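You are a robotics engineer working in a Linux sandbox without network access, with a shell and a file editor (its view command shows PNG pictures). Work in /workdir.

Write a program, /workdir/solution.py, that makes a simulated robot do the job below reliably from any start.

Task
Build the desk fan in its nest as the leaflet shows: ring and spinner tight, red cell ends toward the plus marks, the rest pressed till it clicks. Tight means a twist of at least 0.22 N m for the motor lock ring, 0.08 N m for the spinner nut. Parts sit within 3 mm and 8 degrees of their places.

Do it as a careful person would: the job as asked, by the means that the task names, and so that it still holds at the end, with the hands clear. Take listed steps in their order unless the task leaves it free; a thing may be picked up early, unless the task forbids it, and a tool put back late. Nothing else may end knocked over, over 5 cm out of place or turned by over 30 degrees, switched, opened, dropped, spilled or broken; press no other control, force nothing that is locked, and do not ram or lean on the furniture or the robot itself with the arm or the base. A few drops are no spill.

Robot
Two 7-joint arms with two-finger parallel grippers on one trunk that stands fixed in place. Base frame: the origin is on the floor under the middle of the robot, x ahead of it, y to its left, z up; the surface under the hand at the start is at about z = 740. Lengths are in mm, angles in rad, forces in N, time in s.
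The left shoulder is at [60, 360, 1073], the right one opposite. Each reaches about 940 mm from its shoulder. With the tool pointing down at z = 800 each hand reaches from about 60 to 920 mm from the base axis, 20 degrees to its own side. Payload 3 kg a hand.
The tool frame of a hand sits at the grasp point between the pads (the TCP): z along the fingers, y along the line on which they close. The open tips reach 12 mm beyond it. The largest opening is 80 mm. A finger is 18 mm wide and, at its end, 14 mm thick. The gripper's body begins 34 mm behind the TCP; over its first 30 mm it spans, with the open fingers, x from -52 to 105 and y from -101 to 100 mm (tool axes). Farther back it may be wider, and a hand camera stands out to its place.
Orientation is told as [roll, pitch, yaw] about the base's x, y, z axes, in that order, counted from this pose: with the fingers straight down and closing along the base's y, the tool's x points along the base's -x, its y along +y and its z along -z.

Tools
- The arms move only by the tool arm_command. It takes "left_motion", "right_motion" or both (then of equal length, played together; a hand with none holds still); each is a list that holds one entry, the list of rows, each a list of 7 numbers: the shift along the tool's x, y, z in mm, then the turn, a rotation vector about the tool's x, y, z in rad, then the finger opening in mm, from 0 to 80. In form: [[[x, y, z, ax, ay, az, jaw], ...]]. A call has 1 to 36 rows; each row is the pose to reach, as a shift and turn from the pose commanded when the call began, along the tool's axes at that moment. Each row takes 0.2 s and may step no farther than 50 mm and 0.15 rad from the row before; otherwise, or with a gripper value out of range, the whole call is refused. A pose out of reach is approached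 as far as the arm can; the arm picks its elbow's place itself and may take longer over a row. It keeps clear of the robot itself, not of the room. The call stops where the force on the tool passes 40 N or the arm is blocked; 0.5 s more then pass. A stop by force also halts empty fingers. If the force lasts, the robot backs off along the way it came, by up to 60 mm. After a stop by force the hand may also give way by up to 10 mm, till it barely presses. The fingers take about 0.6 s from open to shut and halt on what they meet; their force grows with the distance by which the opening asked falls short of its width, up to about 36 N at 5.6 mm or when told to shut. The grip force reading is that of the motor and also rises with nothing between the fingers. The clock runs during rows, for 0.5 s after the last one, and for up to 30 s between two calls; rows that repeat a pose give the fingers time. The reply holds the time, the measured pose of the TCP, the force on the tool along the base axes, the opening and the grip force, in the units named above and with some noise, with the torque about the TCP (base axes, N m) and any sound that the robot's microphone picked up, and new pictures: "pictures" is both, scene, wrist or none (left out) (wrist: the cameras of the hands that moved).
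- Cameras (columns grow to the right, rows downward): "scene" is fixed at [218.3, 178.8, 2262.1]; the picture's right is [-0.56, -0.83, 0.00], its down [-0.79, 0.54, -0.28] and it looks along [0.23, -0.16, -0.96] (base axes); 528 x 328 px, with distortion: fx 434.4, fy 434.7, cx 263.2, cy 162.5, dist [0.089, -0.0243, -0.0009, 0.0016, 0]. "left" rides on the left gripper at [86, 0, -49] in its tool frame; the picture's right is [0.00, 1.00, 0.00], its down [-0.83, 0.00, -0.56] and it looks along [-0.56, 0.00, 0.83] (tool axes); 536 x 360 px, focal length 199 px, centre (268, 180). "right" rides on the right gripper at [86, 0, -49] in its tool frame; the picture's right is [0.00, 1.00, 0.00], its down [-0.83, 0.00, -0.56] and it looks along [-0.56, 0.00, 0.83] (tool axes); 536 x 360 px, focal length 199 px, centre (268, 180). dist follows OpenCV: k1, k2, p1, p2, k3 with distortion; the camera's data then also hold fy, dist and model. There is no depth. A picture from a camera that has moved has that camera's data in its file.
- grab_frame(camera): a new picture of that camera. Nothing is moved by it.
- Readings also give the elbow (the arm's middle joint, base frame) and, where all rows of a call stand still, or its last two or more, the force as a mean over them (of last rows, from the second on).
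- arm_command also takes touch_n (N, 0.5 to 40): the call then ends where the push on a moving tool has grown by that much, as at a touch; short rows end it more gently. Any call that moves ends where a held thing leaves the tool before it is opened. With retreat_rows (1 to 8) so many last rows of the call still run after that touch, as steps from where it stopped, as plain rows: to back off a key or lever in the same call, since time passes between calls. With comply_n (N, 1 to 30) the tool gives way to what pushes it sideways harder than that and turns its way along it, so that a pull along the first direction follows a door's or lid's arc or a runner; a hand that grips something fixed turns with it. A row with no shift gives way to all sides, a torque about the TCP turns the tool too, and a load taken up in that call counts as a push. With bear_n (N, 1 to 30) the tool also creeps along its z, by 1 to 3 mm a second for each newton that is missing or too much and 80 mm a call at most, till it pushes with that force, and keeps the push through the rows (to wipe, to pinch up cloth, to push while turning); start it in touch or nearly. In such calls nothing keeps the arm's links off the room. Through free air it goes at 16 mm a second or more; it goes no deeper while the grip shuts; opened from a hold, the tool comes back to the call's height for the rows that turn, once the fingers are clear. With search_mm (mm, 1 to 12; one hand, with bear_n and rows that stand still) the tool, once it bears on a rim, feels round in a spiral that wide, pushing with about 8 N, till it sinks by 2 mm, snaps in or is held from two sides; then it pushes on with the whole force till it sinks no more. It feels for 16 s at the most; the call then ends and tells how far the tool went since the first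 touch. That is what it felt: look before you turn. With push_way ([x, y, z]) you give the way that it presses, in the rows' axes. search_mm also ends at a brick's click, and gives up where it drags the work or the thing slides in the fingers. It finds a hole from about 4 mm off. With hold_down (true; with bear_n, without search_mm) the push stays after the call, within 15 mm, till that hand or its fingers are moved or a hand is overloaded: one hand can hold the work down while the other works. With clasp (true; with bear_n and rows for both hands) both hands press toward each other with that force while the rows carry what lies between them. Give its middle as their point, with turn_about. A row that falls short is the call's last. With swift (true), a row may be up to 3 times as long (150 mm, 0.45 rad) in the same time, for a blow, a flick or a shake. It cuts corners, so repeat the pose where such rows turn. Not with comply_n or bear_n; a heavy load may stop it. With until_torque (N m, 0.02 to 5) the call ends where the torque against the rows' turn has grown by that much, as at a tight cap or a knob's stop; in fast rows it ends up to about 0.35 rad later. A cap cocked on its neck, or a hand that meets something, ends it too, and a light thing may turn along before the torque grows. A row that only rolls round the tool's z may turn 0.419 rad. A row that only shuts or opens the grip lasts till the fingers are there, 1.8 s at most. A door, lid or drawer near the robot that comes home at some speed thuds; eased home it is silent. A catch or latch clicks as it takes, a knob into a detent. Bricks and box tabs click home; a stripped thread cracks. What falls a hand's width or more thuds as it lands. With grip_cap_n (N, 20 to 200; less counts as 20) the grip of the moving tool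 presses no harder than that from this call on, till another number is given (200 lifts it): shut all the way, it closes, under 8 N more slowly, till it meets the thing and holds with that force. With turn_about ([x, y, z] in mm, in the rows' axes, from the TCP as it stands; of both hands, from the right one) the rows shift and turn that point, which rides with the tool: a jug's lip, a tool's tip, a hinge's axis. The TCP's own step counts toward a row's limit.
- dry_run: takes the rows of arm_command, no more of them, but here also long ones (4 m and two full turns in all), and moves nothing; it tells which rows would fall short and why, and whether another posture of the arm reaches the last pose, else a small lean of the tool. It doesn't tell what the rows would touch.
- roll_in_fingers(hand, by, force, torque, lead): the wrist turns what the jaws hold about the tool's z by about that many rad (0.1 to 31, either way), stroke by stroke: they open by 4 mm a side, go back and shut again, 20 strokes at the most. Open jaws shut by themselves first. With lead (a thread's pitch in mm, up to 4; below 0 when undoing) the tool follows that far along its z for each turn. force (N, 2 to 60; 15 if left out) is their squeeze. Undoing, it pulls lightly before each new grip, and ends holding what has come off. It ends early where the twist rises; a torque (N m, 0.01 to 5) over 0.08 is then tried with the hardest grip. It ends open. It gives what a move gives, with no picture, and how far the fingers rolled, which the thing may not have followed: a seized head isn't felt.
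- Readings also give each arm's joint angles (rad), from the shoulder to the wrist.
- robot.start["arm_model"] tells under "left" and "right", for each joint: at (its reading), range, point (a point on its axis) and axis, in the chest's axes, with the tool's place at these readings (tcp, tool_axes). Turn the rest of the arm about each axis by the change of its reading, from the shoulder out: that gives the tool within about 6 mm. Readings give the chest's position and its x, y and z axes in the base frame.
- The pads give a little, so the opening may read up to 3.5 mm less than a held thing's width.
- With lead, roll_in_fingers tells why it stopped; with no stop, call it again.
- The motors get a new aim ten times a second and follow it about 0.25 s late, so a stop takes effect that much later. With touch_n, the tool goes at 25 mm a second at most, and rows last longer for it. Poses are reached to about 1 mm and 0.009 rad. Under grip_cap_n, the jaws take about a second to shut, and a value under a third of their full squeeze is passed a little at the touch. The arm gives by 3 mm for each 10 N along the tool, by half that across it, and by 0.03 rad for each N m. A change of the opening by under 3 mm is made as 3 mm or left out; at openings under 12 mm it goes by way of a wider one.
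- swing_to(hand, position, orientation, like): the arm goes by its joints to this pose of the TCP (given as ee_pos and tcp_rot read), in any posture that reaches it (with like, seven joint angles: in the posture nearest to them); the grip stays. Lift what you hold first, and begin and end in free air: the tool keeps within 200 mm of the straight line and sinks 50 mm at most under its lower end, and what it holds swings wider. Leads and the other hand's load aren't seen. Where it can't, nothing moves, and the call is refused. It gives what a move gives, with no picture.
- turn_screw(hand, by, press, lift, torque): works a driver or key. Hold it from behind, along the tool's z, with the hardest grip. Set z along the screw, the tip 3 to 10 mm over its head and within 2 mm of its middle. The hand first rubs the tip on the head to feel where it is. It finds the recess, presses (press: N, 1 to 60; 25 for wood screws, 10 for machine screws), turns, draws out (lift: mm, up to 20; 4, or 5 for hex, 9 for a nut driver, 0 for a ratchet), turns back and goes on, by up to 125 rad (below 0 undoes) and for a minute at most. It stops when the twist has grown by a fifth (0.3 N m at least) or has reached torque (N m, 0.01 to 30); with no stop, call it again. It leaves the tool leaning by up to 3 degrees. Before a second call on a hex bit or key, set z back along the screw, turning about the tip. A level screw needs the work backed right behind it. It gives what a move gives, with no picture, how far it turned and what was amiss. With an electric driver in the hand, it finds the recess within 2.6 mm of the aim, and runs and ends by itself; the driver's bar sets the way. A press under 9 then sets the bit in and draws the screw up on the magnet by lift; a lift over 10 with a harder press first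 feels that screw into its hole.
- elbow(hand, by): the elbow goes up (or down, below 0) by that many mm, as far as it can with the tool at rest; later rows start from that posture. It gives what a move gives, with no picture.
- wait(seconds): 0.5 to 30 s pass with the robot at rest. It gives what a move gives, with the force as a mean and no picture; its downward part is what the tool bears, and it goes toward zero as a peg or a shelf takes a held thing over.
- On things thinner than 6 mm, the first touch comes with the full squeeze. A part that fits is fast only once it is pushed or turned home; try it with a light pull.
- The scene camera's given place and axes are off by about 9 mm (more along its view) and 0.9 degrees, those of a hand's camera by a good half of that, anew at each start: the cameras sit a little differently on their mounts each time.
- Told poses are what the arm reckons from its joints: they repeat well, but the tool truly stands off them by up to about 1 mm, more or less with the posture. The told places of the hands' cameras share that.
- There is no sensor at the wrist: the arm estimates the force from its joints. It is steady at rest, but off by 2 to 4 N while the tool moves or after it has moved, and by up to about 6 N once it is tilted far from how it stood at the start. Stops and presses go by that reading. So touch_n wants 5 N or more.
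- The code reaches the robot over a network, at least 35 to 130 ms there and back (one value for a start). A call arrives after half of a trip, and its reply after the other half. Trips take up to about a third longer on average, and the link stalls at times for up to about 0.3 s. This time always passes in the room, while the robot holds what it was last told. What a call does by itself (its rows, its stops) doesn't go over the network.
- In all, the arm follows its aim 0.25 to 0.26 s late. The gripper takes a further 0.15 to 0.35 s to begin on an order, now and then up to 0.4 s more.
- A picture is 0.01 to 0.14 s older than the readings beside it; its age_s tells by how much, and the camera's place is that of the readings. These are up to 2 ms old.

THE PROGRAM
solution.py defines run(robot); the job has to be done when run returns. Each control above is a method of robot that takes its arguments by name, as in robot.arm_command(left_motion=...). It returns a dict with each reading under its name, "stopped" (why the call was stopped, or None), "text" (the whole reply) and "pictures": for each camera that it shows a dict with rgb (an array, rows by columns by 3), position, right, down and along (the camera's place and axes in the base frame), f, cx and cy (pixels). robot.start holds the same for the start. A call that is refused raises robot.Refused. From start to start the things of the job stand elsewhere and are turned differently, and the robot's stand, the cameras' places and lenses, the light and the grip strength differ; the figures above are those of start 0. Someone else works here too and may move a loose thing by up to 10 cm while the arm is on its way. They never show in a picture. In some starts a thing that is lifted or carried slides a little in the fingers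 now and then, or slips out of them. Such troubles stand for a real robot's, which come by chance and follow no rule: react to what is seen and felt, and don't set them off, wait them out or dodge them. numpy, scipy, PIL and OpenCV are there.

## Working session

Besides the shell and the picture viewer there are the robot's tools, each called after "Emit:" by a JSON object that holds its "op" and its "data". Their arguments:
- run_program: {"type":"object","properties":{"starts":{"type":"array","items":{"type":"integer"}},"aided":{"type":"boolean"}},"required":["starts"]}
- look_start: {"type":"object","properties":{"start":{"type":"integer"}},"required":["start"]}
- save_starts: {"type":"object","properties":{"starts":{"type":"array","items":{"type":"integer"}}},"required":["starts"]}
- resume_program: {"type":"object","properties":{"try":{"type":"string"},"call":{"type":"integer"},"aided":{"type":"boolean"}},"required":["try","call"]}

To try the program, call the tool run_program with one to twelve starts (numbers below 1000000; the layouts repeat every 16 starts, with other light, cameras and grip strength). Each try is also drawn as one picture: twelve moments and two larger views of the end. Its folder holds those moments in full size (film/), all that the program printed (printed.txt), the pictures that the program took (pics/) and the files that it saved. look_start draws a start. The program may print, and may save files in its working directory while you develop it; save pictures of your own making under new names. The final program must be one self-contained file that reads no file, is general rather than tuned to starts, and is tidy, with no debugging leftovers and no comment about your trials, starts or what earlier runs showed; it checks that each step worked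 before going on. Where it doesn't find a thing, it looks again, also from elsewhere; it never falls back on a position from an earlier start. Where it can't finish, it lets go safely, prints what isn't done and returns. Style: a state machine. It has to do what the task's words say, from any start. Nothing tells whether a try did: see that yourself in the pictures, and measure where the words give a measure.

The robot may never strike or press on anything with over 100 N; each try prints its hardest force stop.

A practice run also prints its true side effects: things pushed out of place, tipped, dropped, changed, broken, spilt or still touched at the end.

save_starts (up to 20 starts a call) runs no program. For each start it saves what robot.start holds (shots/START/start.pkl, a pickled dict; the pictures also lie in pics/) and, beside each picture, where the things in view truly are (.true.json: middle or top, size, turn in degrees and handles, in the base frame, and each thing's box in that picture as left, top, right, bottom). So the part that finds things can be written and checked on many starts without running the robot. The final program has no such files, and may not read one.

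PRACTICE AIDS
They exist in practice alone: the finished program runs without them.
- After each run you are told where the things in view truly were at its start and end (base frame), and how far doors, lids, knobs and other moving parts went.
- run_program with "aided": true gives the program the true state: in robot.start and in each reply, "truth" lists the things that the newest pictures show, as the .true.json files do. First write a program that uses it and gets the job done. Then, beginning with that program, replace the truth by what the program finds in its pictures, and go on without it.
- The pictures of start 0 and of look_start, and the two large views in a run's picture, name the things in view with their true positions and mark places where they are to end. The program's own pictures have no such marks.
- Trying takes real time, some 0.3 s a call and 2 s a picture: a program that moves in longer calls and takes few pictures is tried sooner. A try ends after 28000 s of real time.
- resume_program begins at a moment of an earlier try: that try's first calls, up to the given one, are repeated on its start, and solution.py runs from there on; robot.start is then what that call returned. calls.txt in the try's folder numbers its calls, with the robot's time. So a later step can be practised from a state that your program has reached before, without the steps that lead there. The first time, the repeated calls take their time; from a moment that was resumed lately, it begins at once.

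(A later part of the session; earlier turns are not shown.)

```bash
cd /workdir; ls; wc -l src/*; cat dev/build.sh; cat src/p1_head.py src/p1k_kit.py
```

```text
dev
pics
runs
shots
solution.py
src
src_old1
start0
tmp
   90 src/p1_head.py
  158 src/p1k_kit.py
   38 src/p1s_steps.py
  196 src/p2_arm.py
   21 src/p3_map.py
  268 src/p4_plan.py
  186 src/p6_view.py
  191 src/p7_find.py
   53 src/p8_table.py
  394 src/p9_job.py
 1595 total
cd /workdir; cat src/p*.py "$@" > solution.py; python3 -m pyflakes solution.py 2>/dev/null | head; python3 -c "import solution"
"""Builds the desk fan in its nest, step by step as the leaflet shows.

Lengths are in mm, angles in rad.  Heights named `tall`, `tip`, `seat` and the like count from
the table top; poses are in the robot's base frame.
"""
from contextlib import suppress
from dataclasses import dataclass, replace
from enum import Enum, auto
from functools import cached_property
from itertools import permutations, product

import cv2
import numpy as np
from scipy import ndimage
from scipy.optimize import least_squares
from scipy.spatial.transform import Rotation

PI = np.pi
UP = np.array([0.0, 0.0, 1.0])
TABLE = 740.0


class Setback(Exception):
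    """A step did not go as meant; the job looks afresh and tries again."""


def spin(angle):
    """Rotation about the vertical."""
    c, s = np.cos(angle), np.sin(angle)
    return np.array([[c, -s, 0.0], [s, c, 0.0], [0.0, 0.0, 1.0]])


def heading(angle):
    return np.array([np.cos(angle), np.sin(angle), 0.0])


def wrap(angle, period=2 * PI):
    return (angle + period / 2) % period - period / 2


def at_height(point, z):
    return np.array([point[0], point[1], z], float)


def apart(a, b):
    """Distance on the table."""
    return float(np.hypot(a[0] - b[0], a[1] - b[1]))


def lattice(xs, ys, zs):
    return np.array(list(product(np.atleast_1d(xs), np.atleast_1d(ys), np.atleast_1d(zs))), float)


def lathe(*profile, x=0.0, y=0.0):
    """Circles round an upright axis, each given by its radius and height."""
    turns = np.arange(32) * PI / 16
    return np.array([(x + r * np.cos(turn), y + r * np.sin(turn), z) for r, z in profile for turn in turns])


@dataclass(frozen=True)
class Pose:
    """Place and axes of a thing; a part's origin is the middle of its underside."""
    pos: np.ndarray
    rot: np.ndarray

    @property
    def yaw(self):
        return float(np.arctan2(self.rot[1, 0], self.rot[0, 0]))

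    def point(self, local):
        return np.asarray(local, float) @ self.rot.T + self.pos

    def local(self, point):
        return (np.asarray(point, float) - self.pos) @ self.rot

    def then(self, other):
        return Pose(self.point(other.pos), self.rot @ other.rot)

    def inverse(self):
        return Pose(-self.pos @ self.rot, self.rot.T)

    def raised(self, by):
        return Pose(self.pos + by * UP, self.rot)

    def turned(self, rotation, about):
        """The pose after a turn, given as a rotation vector, about a point."""
        rot = Rotation.from_rotvec(rotation).as_matrix()
        return Pose(about + rot @ (self.pos - about), rot @ self.rot)


# ---------------------------------------------------------------------------------------------
# The kit
# ---------------------------------------------------------------------------------------------

class Colour(Enum):
    """Ranges of log(red / green), of log(blue / green), and of brightness over the table's."""
    GREEN = (-1.8, -0.27), (-0.6, -0.115), (0, 2.2)
    TEAL = (-1.8, -0.3), (-0.115, -0.005), (0, 9)
    SKY = (-0.8, -0.25), (-0.005, 0.2), (0.5, 9)
    BLUE = (-2.5, -0.15), (0.2, 2), (0, 9)
    MINT = (-0.3, -0.1), (-0.115, 0.12), (1.45, 9)
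    PINK = (0.14, 0.68), (-0.08, 0.22), (0, 9)
    RED = (0.68, 3), (-0.2, 0.7), (0, 9)
    ORANGE = (0.3, 1.5), (-3, -0.2), (0, 9)
    GOLD = (-0.22, 0.3), (-3, -0.2), (0, 9)
    BLACK = (-1.8, 0.17), (-0.6, 0.25), (0, 0.5)
    DARK = (-0.27, 0.14), (-0.2, 0.25), (0, 1.65)
    PALE = (-0.25, 0.14), (-0.2, 0.2), (1.45, 9)


GREEN, TEAL, SKY, BLUE, MINT, PINK, RED, ORANGE, GOLD, BLACK, DARK, PALE = Colour


@dataclass(frozen=True, eq=False)
class Patch:
    """A convex piece of a part that stands out in pictures."""
    corners: np.ndarray
    colours: tuple = ()     # none for a hole, which is darker than what is round it
    facing: tuple = None    # the side from which a flat piece is seen
    filled: bool = True     # whether it has these colours throughout
    edged: bool = True      # whether they end at its outline


def face(radius, z, *colours):
    return Patch(lathe((radius, z)), colours, UP, edged=False)


def hole(radius, z, facing=UP, x=0.0, y=0.0):
    return Patch(lathe((radius, z), x=x, y=y), facing=facing, filled=False)


@dataclass(frozen=True)
class Grip:
    """A way to take a part."""
    width: float            # between the pads
    tip: float              # height of the fingertips over the part's underside
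    flats: float = None     # tool yaw, from the part's own, that closes on its sides; None is any
    along: tuple = (0.0,)   # how far from its middle the TCP may be, across the closing line
    fits: bool = True       # whether the part can be fitted from this grip, or only moved
    cost: float = 0.0
    skew: float = 0.0       # the pads come askew by this angle and turn the part as they shut


@dataclass(frozen=True, eq=False)
class Kind:
    """A kind of part as it rests on the table."""
    name: str
    half: tuple             # half length and half width of its footprint
    tall: float
    symmetry: float         # it is the same after this turn; 0 if it is round
    grips: tuple
    looks: tuple            # its patches; it is sought by the first
    fallen: int = 0         # quarter turns that it lies from upright

    @property
    def radius(self):
        return float(np.hypot(*self.half)) if self.half[0] != self.half[1] else self.half[0] + 22 * (self is GUARD)


def round_grips(width, tip):
    """The usual grip on a round part, and those for one that stands close to something."""
    return (Grip(width, tip), Grip(width, tip, along=(-4.0, 4.0), cost=1.0),
            Grip(width, tip + 4.5, along=(0.0, -4.0, 4.0), fits=False, cost=1.5))


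def threaded_grips(width, tip, higher):
    return Grip(width, tip), Grip(width, higher, along=(0.0, -4.0, 4.0), fits=False, cost=1.0)


def lying(profile):
    """A turned shape with its axis along x, resting on its side."""
    return lathe(*profile)[:, [2, 1, 0]] + max(r for r, _ in profile) * UP


FOOT = -124.0               # the middle of the fan's foot, in x from its hub
CORNERS = tuple(product((61.5, -61.5), repeat=2))
MOTOR_CAN = np.clip(lathe((17, 0), (17, 25)), (-14, -17, 0), (14, 17, 25))
MOTOR_BUSH = Patch(lathe((5, 25), (5, 29)), (GOLD,), filled=False)

MOTOR = Kind("fan motor", (14, 17), 58, PI,
             (Grip(28, 17, PI / 2), Grip(34, 17, 0.0, fits=False), Grip(6, 40, fits=False, cost=1.0)),
             (Patch(MOTOR_CAN[32:], (PALE, GOLD, DARK), UP), MOTOR_BUSH))
RING = Kind("motor lock ring", (26.5, 26.5), 20, 0, threaded_grips(52.5, 6, 12),
            (Patch(lathe((26.3, 0), (26.3, 20)), (DARK, BLACK)), hole(8.3, 20), hole(22.5, 0, -UP)))
PROPELLER = Kind("fan propeller", (61, 61), 21, 0, (Grip(32, 15.5),),
                 (Patch(lathe((59, 11)), (SKY, MINT), edged=False),
                  face(16, 21, SKY, MINT), hole(3.2, 21)))
NUT = Kind("spinner nut", (13, 13), 14, 0, threaded_grips(26, 4, 8),
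           (Patch(lathe((12.8, 0), (12.8, 12), (11.5, 14)), (ORANGE, GOLD)), hole(3.3, 0, -UP)))
GUARD = Kind("front guard", (74, 74), 46, PI / 2, (Grip(42, 32),),
             (Patch(lathe((74, 0), (74, 8), (70, 16), (65, 20), (47, 29), (21, 40)), (PINK,), filled=False),
              *(Patch(lathe((9, 0), (9, 4), x=x, y=y), (PINK,), filled=False) for x, y in CORNERS),
              *(hole(3.7, 4, x=x, y=y) for x, y in CORNERS)))
CAP = Kind("retaining cap", (8, 8), 13, 0, round_grips(16, 3),
           (Patch(lathe((8, 0), (8, 12), (7.2, 13)), (DARK, BLACK)), face(5, 13, DARK, PALE), hole(3.5, 0, -UP)))
CENTRE_CAP = Kind("centre cap", (15, 15), 9.5, 0, round_grips(30, 2.5)[:2],
                  (Patch(lathe((15, 0), (15, 7), (13.5, 9.5)), (PALE, DARK), filled=False),
                   face(9, 9.5, PALE), hole(10.5, 9.5), hole(4.5, 0, -UP)))
CELL = Kind("battery cell", (32.5, 9), 18, 2 * PI,
            (Grip(18, 6, 0.0), Grip(18, 6, 0.0, (0.0, -12.0, 12.0, -22.0, 22.0), False),
             Grip(65, 5, PI / 2, fits=False, cost=1.0),
             *(Grip(18, 6, 0.0, (0.0, -12.0, 12.0), False, 3.0, skew) for skew in (-0.45, 0.45))),
            (Patch(lying(((9, -32.5), (9, 31.5))), (BLUE, SKY, PINK, RED)),
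             Patch(lying(((9, 22), (9, 31.5))), (PINK, RED), filled=False)))
BOARD = Kind("speed board", (21, 16), 32, PI, (Grip(6, 15), Grip(6, 21, fits=False, cost=1.0)),
             (Patch(lattice((-6.5, 6.5), (-6.5, 6.5), (2, 12)), (BLUE, SKY), filled=False),
              *(Patch(lathe((4.3, 2), x=x), (GOLD,), UP, filled=False) for x in (-16, 16))))
COVER = Kind("foot cover", (100, 24), 20, PI,
             (Grip(48, 13, 0.0, (68.0,)), Grip(48, 10, 0.0, (0.0, -30.0, 30.0, -62.0, 62.0), False)),
             (Patch(lattice((-99.8, 99.8), (-23.8, 23.8), (0, 20)), (PINK,)), hole(4, 20)))
KNOB = Kind("speed knob", (12, 12), 15, 0, round_grips(24, 4),
            (Patch(lathe((11.8, 0), (11.8, 13.5), (10.8, 15)), (TEAL, MINT)), hole(3.2, 0, -UP)))
HOLDER = Kind("cell holder", (36, 26), 10, PI, (), (Patch(lattice((-36, 36), (-26, 26), (0, 6)), (DARK, BLACK)),))


def toppled(kind, quarters, roll=0.0, looks=None):
    """A part as it rests after quarter turns that first bring its top toward x."""
    looks = looks or kind.looks
    rot = Rotation.from_rotvec([0, quarters * PI / 2, 0]).as_matrix() @ spin(roll)
    body = looks[0].corners @ rot.T
    low, high = body.min(axis=0), body.max(axis=0)
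    pose = Pose(-at_height((low + high) / 2, low[2]), rot)
    looks = tuple(replace(patch, corners=pose.point(patch.corners),
                          facing=None if patch.facing is None else rot @ patch.facing) for patch in looks)
    half, tall = np.round((high - low)[:2] / 2, 1), high[2] - low[2]
    grip = Grip(2 * half[1], max(2.0, tall / 2 - 7), 0.0 if quarters == 1 else None, fits=False)
    return Kind(kind.name, tuple(half), tall, 2 * PI if quarters == 1 else 0, (grip,), looks, quarters)


MOTOR_SIDE = (Patch(MOTOR_CAN, (PALE, DARK)), MOTOR_BUSH, Patch(lathe((3, 29), (3, 58)), (PALE, DARK), filled=False))
KINDS = (MOTOR, RING, PROPELLER, NUT, GUARD, CAP, CENTRE_CAP, CELL, BOARD, COVER, KNOB, HOLDER,
         *(toppled(MOTOR, 1, roll, MOTOR_SIDE) for roll in (0, PI / 2)),
         *(toppled(kind, quarters) for kind in (RING, NUT, CAP, CENTRE_CAP, KNOB) for quarters in (1, 2)))


@dataclass(eq=False)
class Part:
    kind: Kind
    pose: Pose
    evidence: float = 1.0

    def covers(self, point, margin):
        offset = abs(self.pose.local(point)[:2])
        if self.kind.half[0] == self.kind.half[1]:
            return np.linalg.norm(offset) < self.kind.half[0] + margin
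        return all(offset < np.add(self.kind.half, margin))
```

```bash
cd /workdir; cat src/p1s_steps.py src/p2_arm.py src/p3_map.py
```

```text
# ---------------------------------------------------------------------------------------------
# The leaflet's steps
# ---------------------------------------------------------------------------------------------

@dataclass(frozen=True, eq=False)
class Step:
    """One part and its place in the body's frame: origin under the hub, foot toward -x."""
    kind: Kind
    place: tuple
    rim: float              # height of the part's underside when it rests on the rim of its place
    seat: float             # ... and when it is home
    turn: float = 0.0
    push: float = 12.0      # the force with which it is put in
    press: float = 20.0     # ... and the most with which it is pressed home
    click: bool = False     # whether it is held by a catch
    thread: tuple = None    # pitch, tightening torque in N m, squeeze in N
    lean: float = 0.0       # the hand turns it so far about its own length, to keep off the guard
    shy: float = 0.0        # it comes down on a slant, from so far before its place, to pass the neck
    swings: bool = False    # it is held near one end, so it may swing in the fingers
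    straddle: float = 0.0   # the opening of the fingers that press it, to either side of a shaft
    beside: float = 0.0     # ... or how far from its middle they press, along the foot


STEPS = (
    Step(MOTOR, (0, 0), 23, 9, PI / 2),
    Step(RING, (0, 0), 23, 16, push=6, press=8, thread=(2, 0.3, 30), straddle=22),
    Step(PROPELLER, (0, 0), 67, 38, straddle=13),
    Step(NUT, (0, 0), 67, 59, push=5, press=8, thread=(1, 0.12, 20)),
    Step(GUARD, (0, 0), 59, 46),
    *(Step(CAP, corner, 59, 50, push=11.5, press=13, click=True) for corner in CORNERS),    # more would tip the body
    Step(CENTRE_CAP, (0, 0), 92, 87, push=14, click=True),
    *(Step(CELL, (FOOT, y), 24, 10, -PI / 2, push=6, press=22, click=True, lean=0.14) for y in (-59, 59)),
    Step(BOARD, (FOOT, 0), 22, 15, PI / 2),
    Step(COVER, (FOOT - 0.4, 0), 29, 16, PI / 2, push=8, press=30, click=True, shy=3, swings=True, beside=22),
    Step(KNOB, (FOOT, 0), 47, 37, push=14, press=25, click=True),
)


# ---------------------------------------------------------------------------------------------
# The arms
# ---------------------------------------------------------------------------------------------

TOOL_DOWN = np.diag([-1.0, 1.0, -1.0])
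TIP = 12.0                  # the fingertips reach so far beyond the TCP
LET_GO = 7.5                # the fingers open by so much to leave a part in its place
TRAVEL = TABLE + 150        # an empty hand passes over everything on the table at this height


def tool_at(pos, yaw, pitch=0.0):
    """A tool pose; a positive pitch raises the camera's side of the hand."""
    c, s = np.cos(pitch), np.sin(pitch)
    return Pose(np.asarray(pos, float), spin(yaw) @ np.array([[c, 0, s], [0, 1, 0], [-s, 0, c]]) @ TOOL_DOWN)


def tool_yaw(tool):
    return float(np.arctan2(-tool.rot[0, 1], tool.rot[1, 1]))


def tool_pitch(tool):
    return float(np.arctan2(tool.rot[2, 0], -tool.rot[2, 2]))


def alike(one, other, angle):
    """Whether two poses differ by less than this turn."""
    return np.trace(one.rot.T @ other.rot) > 1 + 2 * np.cos(angle)


class Link:
    """The robot and its latest reply."""

    def __init__(self, robot):
        self.robot = robot
        self.reply = robot.start
        self.clicks = 0

    def call(self, control, **arguments):
        try:
            self.reply = getattr(self.robot, control)(**arguments)
        except self.robot.Refused as refusal:
            raise Setback(f"{control} was refused: {refusal}") from None
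        heard = str(self.reply.get("heard", ""))
        self.clicks += ("snap" in heard or "click" in heard) - ("pop" in heard)
        return self.reply["stopped"] or ""


class Arm:
    def __init__(self, link, side):
        self.link, self.side = link, side
        self.sign = 1 if side == "left" else -1
        self.shoulder = np.add(link.reply["chest position"], link.reply["arm_model"][side]["point"][0])
        self.aim = self.pose    # the pose that was last commanded, as far as it is known
        self.jaw = 80.0
        self.perch = np.array([400, 560 * self.sign, TABLE + 310])      # where it is parked
        self.parked = False
        self.home = link.reply[f"{side}_joint angles"]
        self.mount = Pose(np.zeros(3), np.eye(3))   # its camera's true pose, from the told one
        self.white = np.ones(3, np.float32)         # the tint in which that camera shows grey

    def reading(self, name):
        return np.array(self.link.reply[f"{self.side}_{name}"], float)

    @property
    def pose(self):
        return Pose(self.pos, Rotation.from_euler("xyz", self.reading("tcp_rot")).as_matrix() @ TOOL_DOWN)

    @property
    def pos(self):
        return self.reading("ee_pos")

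    @property
    def opening(self):
        return float(self.reading("grip_width"))

    def azimuth(self, pos):
        return np.arctan2(pos[1] - self.shoulder[1], pos[0] - self.shoulder[0])

    def easy_yaw(self, pos):
        """The tool's yaw at which the last joint stands in the middle of its range."""
        return self.azimuth(pos) - self.sign * PI / 4

    def wrist_turn(self, tool):
        return wrap(tool_yaw(tool) - self.easy_yaw(tool.pos))

    def turn_to(self, tool):
        """How far the wrist has to turn from the aim; its joint tells which way round it is wound."""
        wound = self.sign * (self.reading("joint angles")[6] + PI / 4)
        return self.wrist_turn(tool) - wound - wrap(self.wrist_turn(self.aim) - wound)

    def strain(self, tool):
        """0 for an easy pose, more toward the arm's limits, infinite beyond them."""
        axis = tool.rot[:, 2]
        to_shoulder = self.shoulder - (tool.pos - 207 * axis)
        along = to_shoulder @ axis
        stretch = np.hypot(along, np.linalg.norm(to_shoulder - along * axis) - 88)
        turn = abs(self.wrist_turn(tool))
        if not 250 < stretch < 708 or turn > 2.6:
            return np.inf
        return max(0, stretch - 680) / 15 + max(0, 290 - stretch) / 20 + 2 * max(0, turn - 2.0)

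    def path(self, goal, stride):
        """Poses from the aim to the goal, eased in and out, turning the way that the wrist allows."""
        start = self.aim
        turn = self.turn_to(goal) + self.azimuth(goal.pos) - self.azimuth(start.pos)
        lean = Rotation.from_matrix(start.rot.T @ spin(-turn) @ goal.rot).as_rotvec()
        need = max(np.linalg.norm(goal.pos - start.pos) / stride, (abs(turn) + np.linalg.norm(lean)) / 0.14)
        count = max(1, int(np.ceil(need)))
        pace = np.ones(count) if count < 3 else np.r_[0.35, 0.7, np.ones(count - 2), 0.7, 0.35]
        return [Pose(start.pos + (goal.pos - start.pos) * share,
                     spin(turn * share) @ start.rot @ Rotation.from_rotvec(lean * share).as_matrix())
                for share in np.cumsum(pace) / pace.sum()]

    def call(self, control, **arguments):
        self.parked = False
        stopped = self.link.call(control, **arguments)
        if stopped or control != "arm_command":
            self.aim = self.pose
        if "left the tool" in stopped:
            raise Setback("the part slipped out of the fingers")
        return stopped

    def play(self, poses, look=False, **options):
        steps = [self.aim.inverse().then(pose) for pose in poses]
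        rows = [[*map(float, np.r_[step.pos, Rotation.from_matrix(step.rot).as_rotvec()]), float(self.jaw)]
                for step in steps]
        if look:
            options["pictures"] = "wrist"
        stopped = self.call("arm_command", **{f"{self.side}_motion": [rows]}, **options)
        if not stopped:
            # The arm ends up to a millimetre off its aim, so a small gap is only partly believed.
            aim, pose = poses[-1], self.pose
            gap, twist = pose.pos - aim.pos, Rotation.from_matrix(aim.rot.T @ pose.rot).as_rotvec()
            trust = 1.0 if np.linalg.norm(gap) > 2 or np.linalg.norm(twist) > 0.02 else 0.3
            self.aim = Pose(aim.pos + trust * gap, aim.rot @ Rotation.from_rotvec(trust * twist).as_matrix())
        return stopped

    def move(self, goal, jaw=None, stride=45.0, look=False, touch=None):
        """Moves in a straight line; with `touch`, tells whether it ended at one."""
        if jaw is not None:
            self.jaw = min(jaw, 80.0)
        options = {"touch_n": touch} if touch else {}
        for _ in range(4):
            poses = self.path(goal, stride)
            count = min(len(poses), 20 if abs(self.turn_to(goal)) > 1.6 else 35)
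            last = count == len(poses)
            stopped = self.play(poses[:count] + poses[-1:] * (look and last), look and last, **options)
            if stopped and not touch:
                raise Setback(f"the {self.side} hand was stopped: {stopped}")
            if stopped or last and np.linalg.norm(self.pos - goal.pos) < 6 and alike(self.pose, goal, 0.06):
                return bool(stopped)
        raise Setback(f"the {self.side} hand does not get where it should")

    def lift(self, by, stride=25.0):
        self.move(self.aim.raised(by), stride=stride)

    def rise(self, z, stride=45.0):
        if self.aim.pos[2] < z - 1:
            self.lift(z - self.aim.pos[2], stride)

    def travel(self, goal, jaw, terrain, look=False):
        """Takes the empty hand to a pose, by way of free air unless it is near and the way is clear."""
        if (apart(goal.pos, self.pos) > 90 or not alike(self.aim, goal, 0.32)
                or any(terrain.crowding(*stance) > 2 for stance in product(self.path(goal, 10), (self.jaw, jaw)))):
            self.rise(TRAVEL)
            if goal.pos[2] < TRAVEL - 5:
                self.move(goal.raised(TRAVEL - goal.pos[2]), jaw)
        self.move(goal, jaw, look=look)

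    def grip(self, jaw):
        self.jaw = min(jaw, 80.0)
        self.play([self.aim] * 3)

    def bear(self, force, rows, look=False):
        """Pushes straight down with this force."""
        way = [float(v) for v in -UP @ self.aim.rot]
        self.play([self.aim] * rows, look, bear_n=force, push_way=way)
        self.aim = self.aim.raised(self.pos[2] - self.aim.pos[2])

    def withdraw(self):
        """Lets go, rises to free air and takes an easy posture there."""
        if not self.parked:
            self.grip(self.opening + LET_GO)
            self.lift(max(0, TRAVEL - self.aim.pos[2]) / 2)
            with suppress(Setback):     # a joint may be at its end; the swing frees it
                self.park()
            self.call("swing_to", hand=self.side, position=self.perch.tolist(), orientation=[0, 0, 0], like=self.home)
            self.parked = True

    def park(self):
        if not self.parked:
            self.rise(TRAVEL + 40)
            self.move(tool_at(self.perch, 0.0), jaw=80)
            self.parked = True


# ---------------------------------------------------------------------------------------------
# The map's grid
# ---------------------------------------------------------------------------------------------

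CELL_SIZE = 2.5
MAP_CORNER = np.array([150.0, -800.0])
MAP_SHAPE = (400, 680)


def cells(points):
    index = np.rint((np.asarray(points)[..., :2] - MAP_CORNER) / CELL_SIZE).astype(int)
    return np.clip(index, 0, np.array(MAP_SHAPE) - 1)


def cell_point(index):
    return np.insert(np.asarray(index) * CELL_SIZE + MAP_CORNER, 2, TABLE, axis=-1)


GRID = cell_point(np.moveaxis(np.indices(MAP_SHAPE), 0, -1))
```

```bash
cd /workdir; cat src/p4_plan.py
```

```text
# ---------------------------------------------------------------------------------------------
# Room for the hand
# ---------------------------------------------------------------------------------------------

HAND_BODY = np.vstack([
    lattice(np.linspace(-19, 19, 5), np.linspace(-100, 100, 21), -35),
    lattice((-23, 23), np.linspace(-103, 103, 21), (-42, -75)),
    lattice((-53, -42, -31), np.linspace(-20, 20, 5), -47),
    lattice(np.linspace(30, 104, 9), np.linspace(-18, 18, 5), -44),
    lattice(114, (-18, 0, 18), -68),
    lathe((55, -110), (55, -200))[::2], lathe((94, -122))])
FINGER = np.vstack([lattice((-9, -3, 3, 9), (0, 7, 14), TIP), lattice((-9, 0, 9), (15,), -4),
                    lattice((-10, 0, 10), (20,), -14), lattice((-11, 0, 11), (26,), -25)])


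def finger_points(jaw):
    finger = FINGER + [0, jaw / 2, 0]
    return np.vstack([finger, finger * [1, -1, 1]])


def post(radius, tall, x=0.0, y=0.0):
    return (x, y, 0, 0, radius, tall)


def slab(x0, x1, half_width, tall, y=0.0):
    return ((x0 + x1) / 2, y, (x1 - x0) / 2, half_width, 0, tall)


DOME = ((74.5, 8), (72, 14), (69, 18), (64, 22), (56, 26), (47, 30), (35, 33), (21.5, 40), (4, 46))


def bulk(kind):
    """A part as upright blocks: x, y, half length, half width, rounding, height."""
    if kind is GUARD:
        return [*(post(*ring) for ring in DOME), *(post(10, 4, x, y) for x, y in CORNERS)]
    if kind is MOTOR:
        return [slab(-14, 14, 17, 25), post(5, 58)]
    if kind is BOARD:
        return [slab(-21, 21, 16, 12), post(3, 32)]
    if kind.half[0] == kind.half[1]:
        return [post(kind.half[0], kind.tall)]
    return [slab(-kind.half[0], kind.half[0], kind.half[1], kind.tall)]


def fan_bulk(done):
    """The nest and the fan, as far as the steps `done` have built it."""
    blocks = [slab(-165, 70, 115, 6), slab(FOOT - 24, FOOT + 24, 100, 16), slab(FOOT - 12, FOOT + 12, 12, 26, -88),
              slab(FOOT - 12, FOOT + 12, 12, 26, 88), slab(FOOT + 25, 0, 19, 40), post(74.5, 46),
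              *(slab(-158, -90, 10, 15, y) for y in (-72, 72)), slab(FOOT - 10, FOOT + 10, 110, 15),
              *(post(10, 46, x, y) for x, y in CORNERS), *(post(3.5, 59, x, y) for x, y in CORNERS)]
    for step in done:
        if step.kind is GUARD:
            blocks += [(*block[:5], block[5] + step.seat) for block in bulk(GUARD)]
        elif step.kind is CELL:
            blocks.append(slab(FOOT - 9, FOOT + 9, 32.5, step.seat + CELL.tall, step.place[1]))
        elif step.kind is COVER:
            blocks.append(slab(FOOT - 24, FOOT + 24, 100, step.seat + COVER.tall))
        else:
            radius = 3 if step.kind in (MOTOR, BOARD) else step.kind.half[0]
            blocks.append(post(radius, step.seat + step.kind.tall, *step.place))
    return blocks


class Clutter:
    """Things that are no part of the kit, as layers: their tops, and each cell's distance from them."""

    def __init__(self, heights=np.zeros(MAP_SHAPE)):
        levels = (0, 14, 30, 45, 60, 78, 98, 118, 145, 175, 205, 240, 270)
        layers = [(top, heights > floor) for floor, top in zip(levels, levels[1:]) if (heights > floor).any()]
        self.tops = [top for top, _ in layers]
        self.gaps = np.zeros((*MAP_SHAPE, len(layers)), np.float32)
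        for index, (_, layer) in enumerate(layers):
            self.gaps[..., index] = ndimage.distance_transform_edt(~layer) * CELL_SIZE


class Terrain:
    """What stands on the table."""

    def __init__(self, clutter, fan, done, parts):
        self.clutter = clutter
        rows = []
        for pose, blocks in [(fan, fan_bulk(done))] + [(part.pose, bulk(part.kind)) for part in parts]:
            for x, y, *shape in blocks:
                rows.append([*pose.point([x, y, 0])[:2], np.cos(pose.yaw), np.sin(pose.yaw), *shape])
        self.blocks = np.array(rows)
        self.tops = np.r_[self.blocks[:, 7], clutter.tops]

    def gaps(self, points):
        """The level distance from each point to each thing."""
        x, y, cos, sin, length, width, rounding, _ = self.blocks.T
        dx, dy = points[:, :1] - x, points[:, 1:2] - y
        beyond = np.hypot(np.maximum(abs(dx * cos + dy * sin) - length, 0), np.maximum(abs(dy * cos - dx * sin) - width, 0))
        return np.hstack([np.maximum(beyond - rounding, 0), self.clutter.gaps[tuple(cells(points).T)]])

    def clearance(self, points):
        over = np.maximum(points[:, 2:] - TABLE - self.tops, 0)
        return float(np.hypot(self.gaps(points), over).min())

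    def crowding(self, tool, jaw=None):
        """0 for a hand with room round it, more for a tight spot, infinite if it would touch."""
        points = tool.point(HAND_BODY)
        body = min(self.clearance(points), points[:, 2].min() - TABLE)
        fingers = np.inf if jaw is None else self.clearance(tool.point(finger_points(jaw)))
        if body < 2 or fingers < 1.5:
            return np.inf
        return 5 * max(0, 1 - body / 14) ** 2 + 4 * max(0, 1 - fingers / 7) ** 2

    def highest(self, start, end, radius):
        """The top of whatever lies within `radius` of a line."""
        near = self.gaps(np.linspace(start, end, 60)).min(axis=0) < radius
        return float(self.tops[near].max(initial=0))


# ---------------------------------------------------------------------------------------------
# Choosing grips
# ---------------------------------------------------------------------------------------------

@dataclass
class Plan:
    """How a hand takes a part, and where it puts it: in its place, or down for another grip."""
    arm: Arm
    part: Part
    grip: Grip
    tool: Pose
    jaw: float
    cost: float
    goal: Pose = None
    final: bool = True

    def moved_to(self, pose):
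        """The tool's pose with the part at this one."""
        squared = self.part.pose.turned(self.grip.skew * UP, self.tool.pos)
        return pose.then(squared.inverse().then(self.tool))


PITCHES = (0.0, -0.13, 0.13, -0.24, 0.26, 0.45, 0.65)
TURNS = wrap(np.arange(24) * PI / 12)


def effort(arm, tool):
    """The strain of coming down to a pose."""
    return arm.strain(tool) + arm.strain(tool.raised(50))


def picks(arms, part, terrain, pitches=PITCHES, fitting=False):
    """The ways in which a part can be taken, easiest first."""
    found = []
    for grip in part.kind.grips:
        if fitting and not grip.fits:
            continue
        yaws = part.pose.yaw + (TURNS if grip.flats is None else grip.flats + grip.skew + np.array([0, PI]))
        span = grip.width + 25 * abs(grip.skew)
        for pitch in pitches:
            lift = grip.tip + TIP * np.cos(pitch) + 9 * abs(np.sin(pitch))
            for yaw, along in ((yaw, along) for yaw in yaws for along in grip.along):
                tool = tool_at(part.pose.pos + lift * UP + along * heading(yaw - grip.skew), yaw, pitch)
                efforts = [effort(arm, tool) for arm in arms]
                if min(efforts) == np.inf:
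                    continue
                jaw = min(80.0, span + 16)
                crowding = terrain.crowding(tool, jaw)
                if crowding > 0:
                    crowding, jaw = min((crowding, jaw), (terrain.crowding(tool, span + 8) + 0.5, span + 8))
                cost = crowding + grip.cost + 8 * abs(pitch) + abs(along) / 60
                found += [Plan(arm, part, grip, tool, jaw, cost + extra)
                          for arm, extra in zip(arms, efforts) if cost + extra < np.inf]
    return sorted(found, key=lambda plan: plan.cost)


def place_of(step, fan, turn=0.0):
    return fan.then(Pose(np.array([*step.place, step.seat]), spin(step.turn + turn)))


def stance_cost(plan, step, tool, terrain):
    """How well a tool pose suits a step."""
    cost = effort(plan.arm, tool) + (1.0 if step.thread else 0.2) * abs(plan.arm.wrist_turn(tool))
    if cost == np.inf:
        return cost
    if step.place == (0, 0):
        return cost + terrain.crowding(tool)
    return cost + 0.5 * terrain.crowding(tool.raised(6 if step.lean else 0), plan.grip.width + LET_GO)


def fitting_plan(arms, part, step, fans, terrain):
    """The easiest way to take the part straight to its place, or None."""
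    kind, best, stances = part.kind, None, {}
    turns = np.arange(0, 2 * PI - 0.01, kind.symmetry) if kind.symmetry else TURNS
    for pick in picks(arms, part, terrain, PITCHES[:1 if step.thread else 5], fitting=True):
        if best and pick.cost > best.cost:
            break
        arm, fan = pick.arm, fans[pick.arm]
        for turn in turns:
            goal = place_of(step, fan, turn)
            goal = goal.turned(-step.lean * fan.rot[:, 1], goal.pos + kind.tall / 2 * UP)
            end = pick.moved_to(goal)
            key = (arm, *np.round(end.rot[:, 0], 2), *np.round(end.pos / 3))
            if key not in stances:
                stances[key] = stance_cost(pick, step, end, terrain)
            cost = pick.cost + stances[key] + 0.15 * abs(arm.wrist_turn(end) - arm.wrist_turn(pick.tool))
            if cost < (best.cost if best else np.inf):
                best = replace(pick, goal=goal, cost=cost)
    return best


def free_spots(arms, part, terrain, table):
    """Places on the table with room for the part and the hand, best first."""
    spots = cell_point(np.argwhere(table[::8, ::8]) * 8)
    room = terrain.gaps(spots).min(axis=1) - part.kind.radius
    ranked = []
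    for spot, spare in zip(spots[room > 15], room[room > 15]):
        strain = min(arm.strain(tool_at(spot + 20 * UP, arm.azimuth(spot))) for arm in arms)
        if strain < np.inf:
            ranked.append((strain + apart(spot, part.pose.pos) / 400 + max(0, 90 - spare) / 30, spot))
    return sorted(ranked, key=lambda entry: entry[0])


def relay_plan(arms, part, step, fans, terrain, table):
    """A way to move the part to a free spot from where it can be taken to its place, or None."""
    kind = part.kind
    options = picks(arms, part, terrain)
    options = [pick for arm in arms for pick in [pick for pick in options if pick.arm is arm][:6]]
    places = {arm: place_of(step, fans[arm]).pos + 25 * UP for arm in arms}
    fitters = [arm for arm in arms if arm.strain(tool_at(places[arm], arm.azimuth(places[arm]))) < 2] or arms
    best, tried = None, 0
    for spot_cost, spot in free_spots(fitters, part, terrain, table):
        if not options or tried == 30 or best and (tried >= 4 or spot_cost > best.cost):
            break
        ways = []
        for pick, turn in ((pick, turn) for pick in options for turn in TURNS[::2]):
            goal = Pose(spot, spin(part.pose.yaw + turn))
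            end = pick.moved_to(goal)
            cost = pick.cost + spot_cost + effort(pick.arm, end) + 0.15 * abs(turn)
            if cost < np.inf:
                cost += terrain.crowding(end, min(80.0, pick.grip.width + 16))
                ways.append(replace(pick, goal=goal, cost=cost, final=False))
        onward = {}
        for way in sorted(ways, key=lambda way: way.cost):
            if way.cost >= (best.cost if best else np.inf):
                break
            key = round(way.goal.yaw, 2) if kind.symmetry else 0
            if key not in onward:
                onward[key] = fitting_plan(fitters, Part(kind, way.goal), step, fans, terrain)
                if onward[key] and way.cost + onward[key].cost < (best.cost if best else np.inf):
                    best = replace(way, cost=way.cost + onward[key].cost)
        tried += bool(onward)
    return best


def best_plan(arms, part, step, fans, terrain, table):
    """The part goes straight to its place, unless it is much easier by way of a free spot."""
    plan = fitting_plan(arms, part, step, fans, terrain)
    if plan is None or plan.cost > 7:
        relay = relay_plan(arms, part, step, fans, terrain, table)
        if relay and (plan is None or relay.cost + 4 < plan.cost):
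            return relay
    return plan


def pressing_pose(arm, spot, yaws, terrain):
    """The easiest pose in which the fingertips, or their lower edge, lie on a spot."""
    tools = []
    for yaw, pitch in product(yaws, PITCHES[:5]):
        rot = tool_at(spot, yaw, pitch).rot
        tools.append(Pose(spot - rot @ [-8 * np.sign(pitch), 0, TIP], rot))
    return min(tools, key=lambda tool: effort(arm, tool) + terrain.crowding(tool) + 12 * abs(tool_pitch(tool))
               + 0.2 * abs(arm.turn_to(tool)))
```

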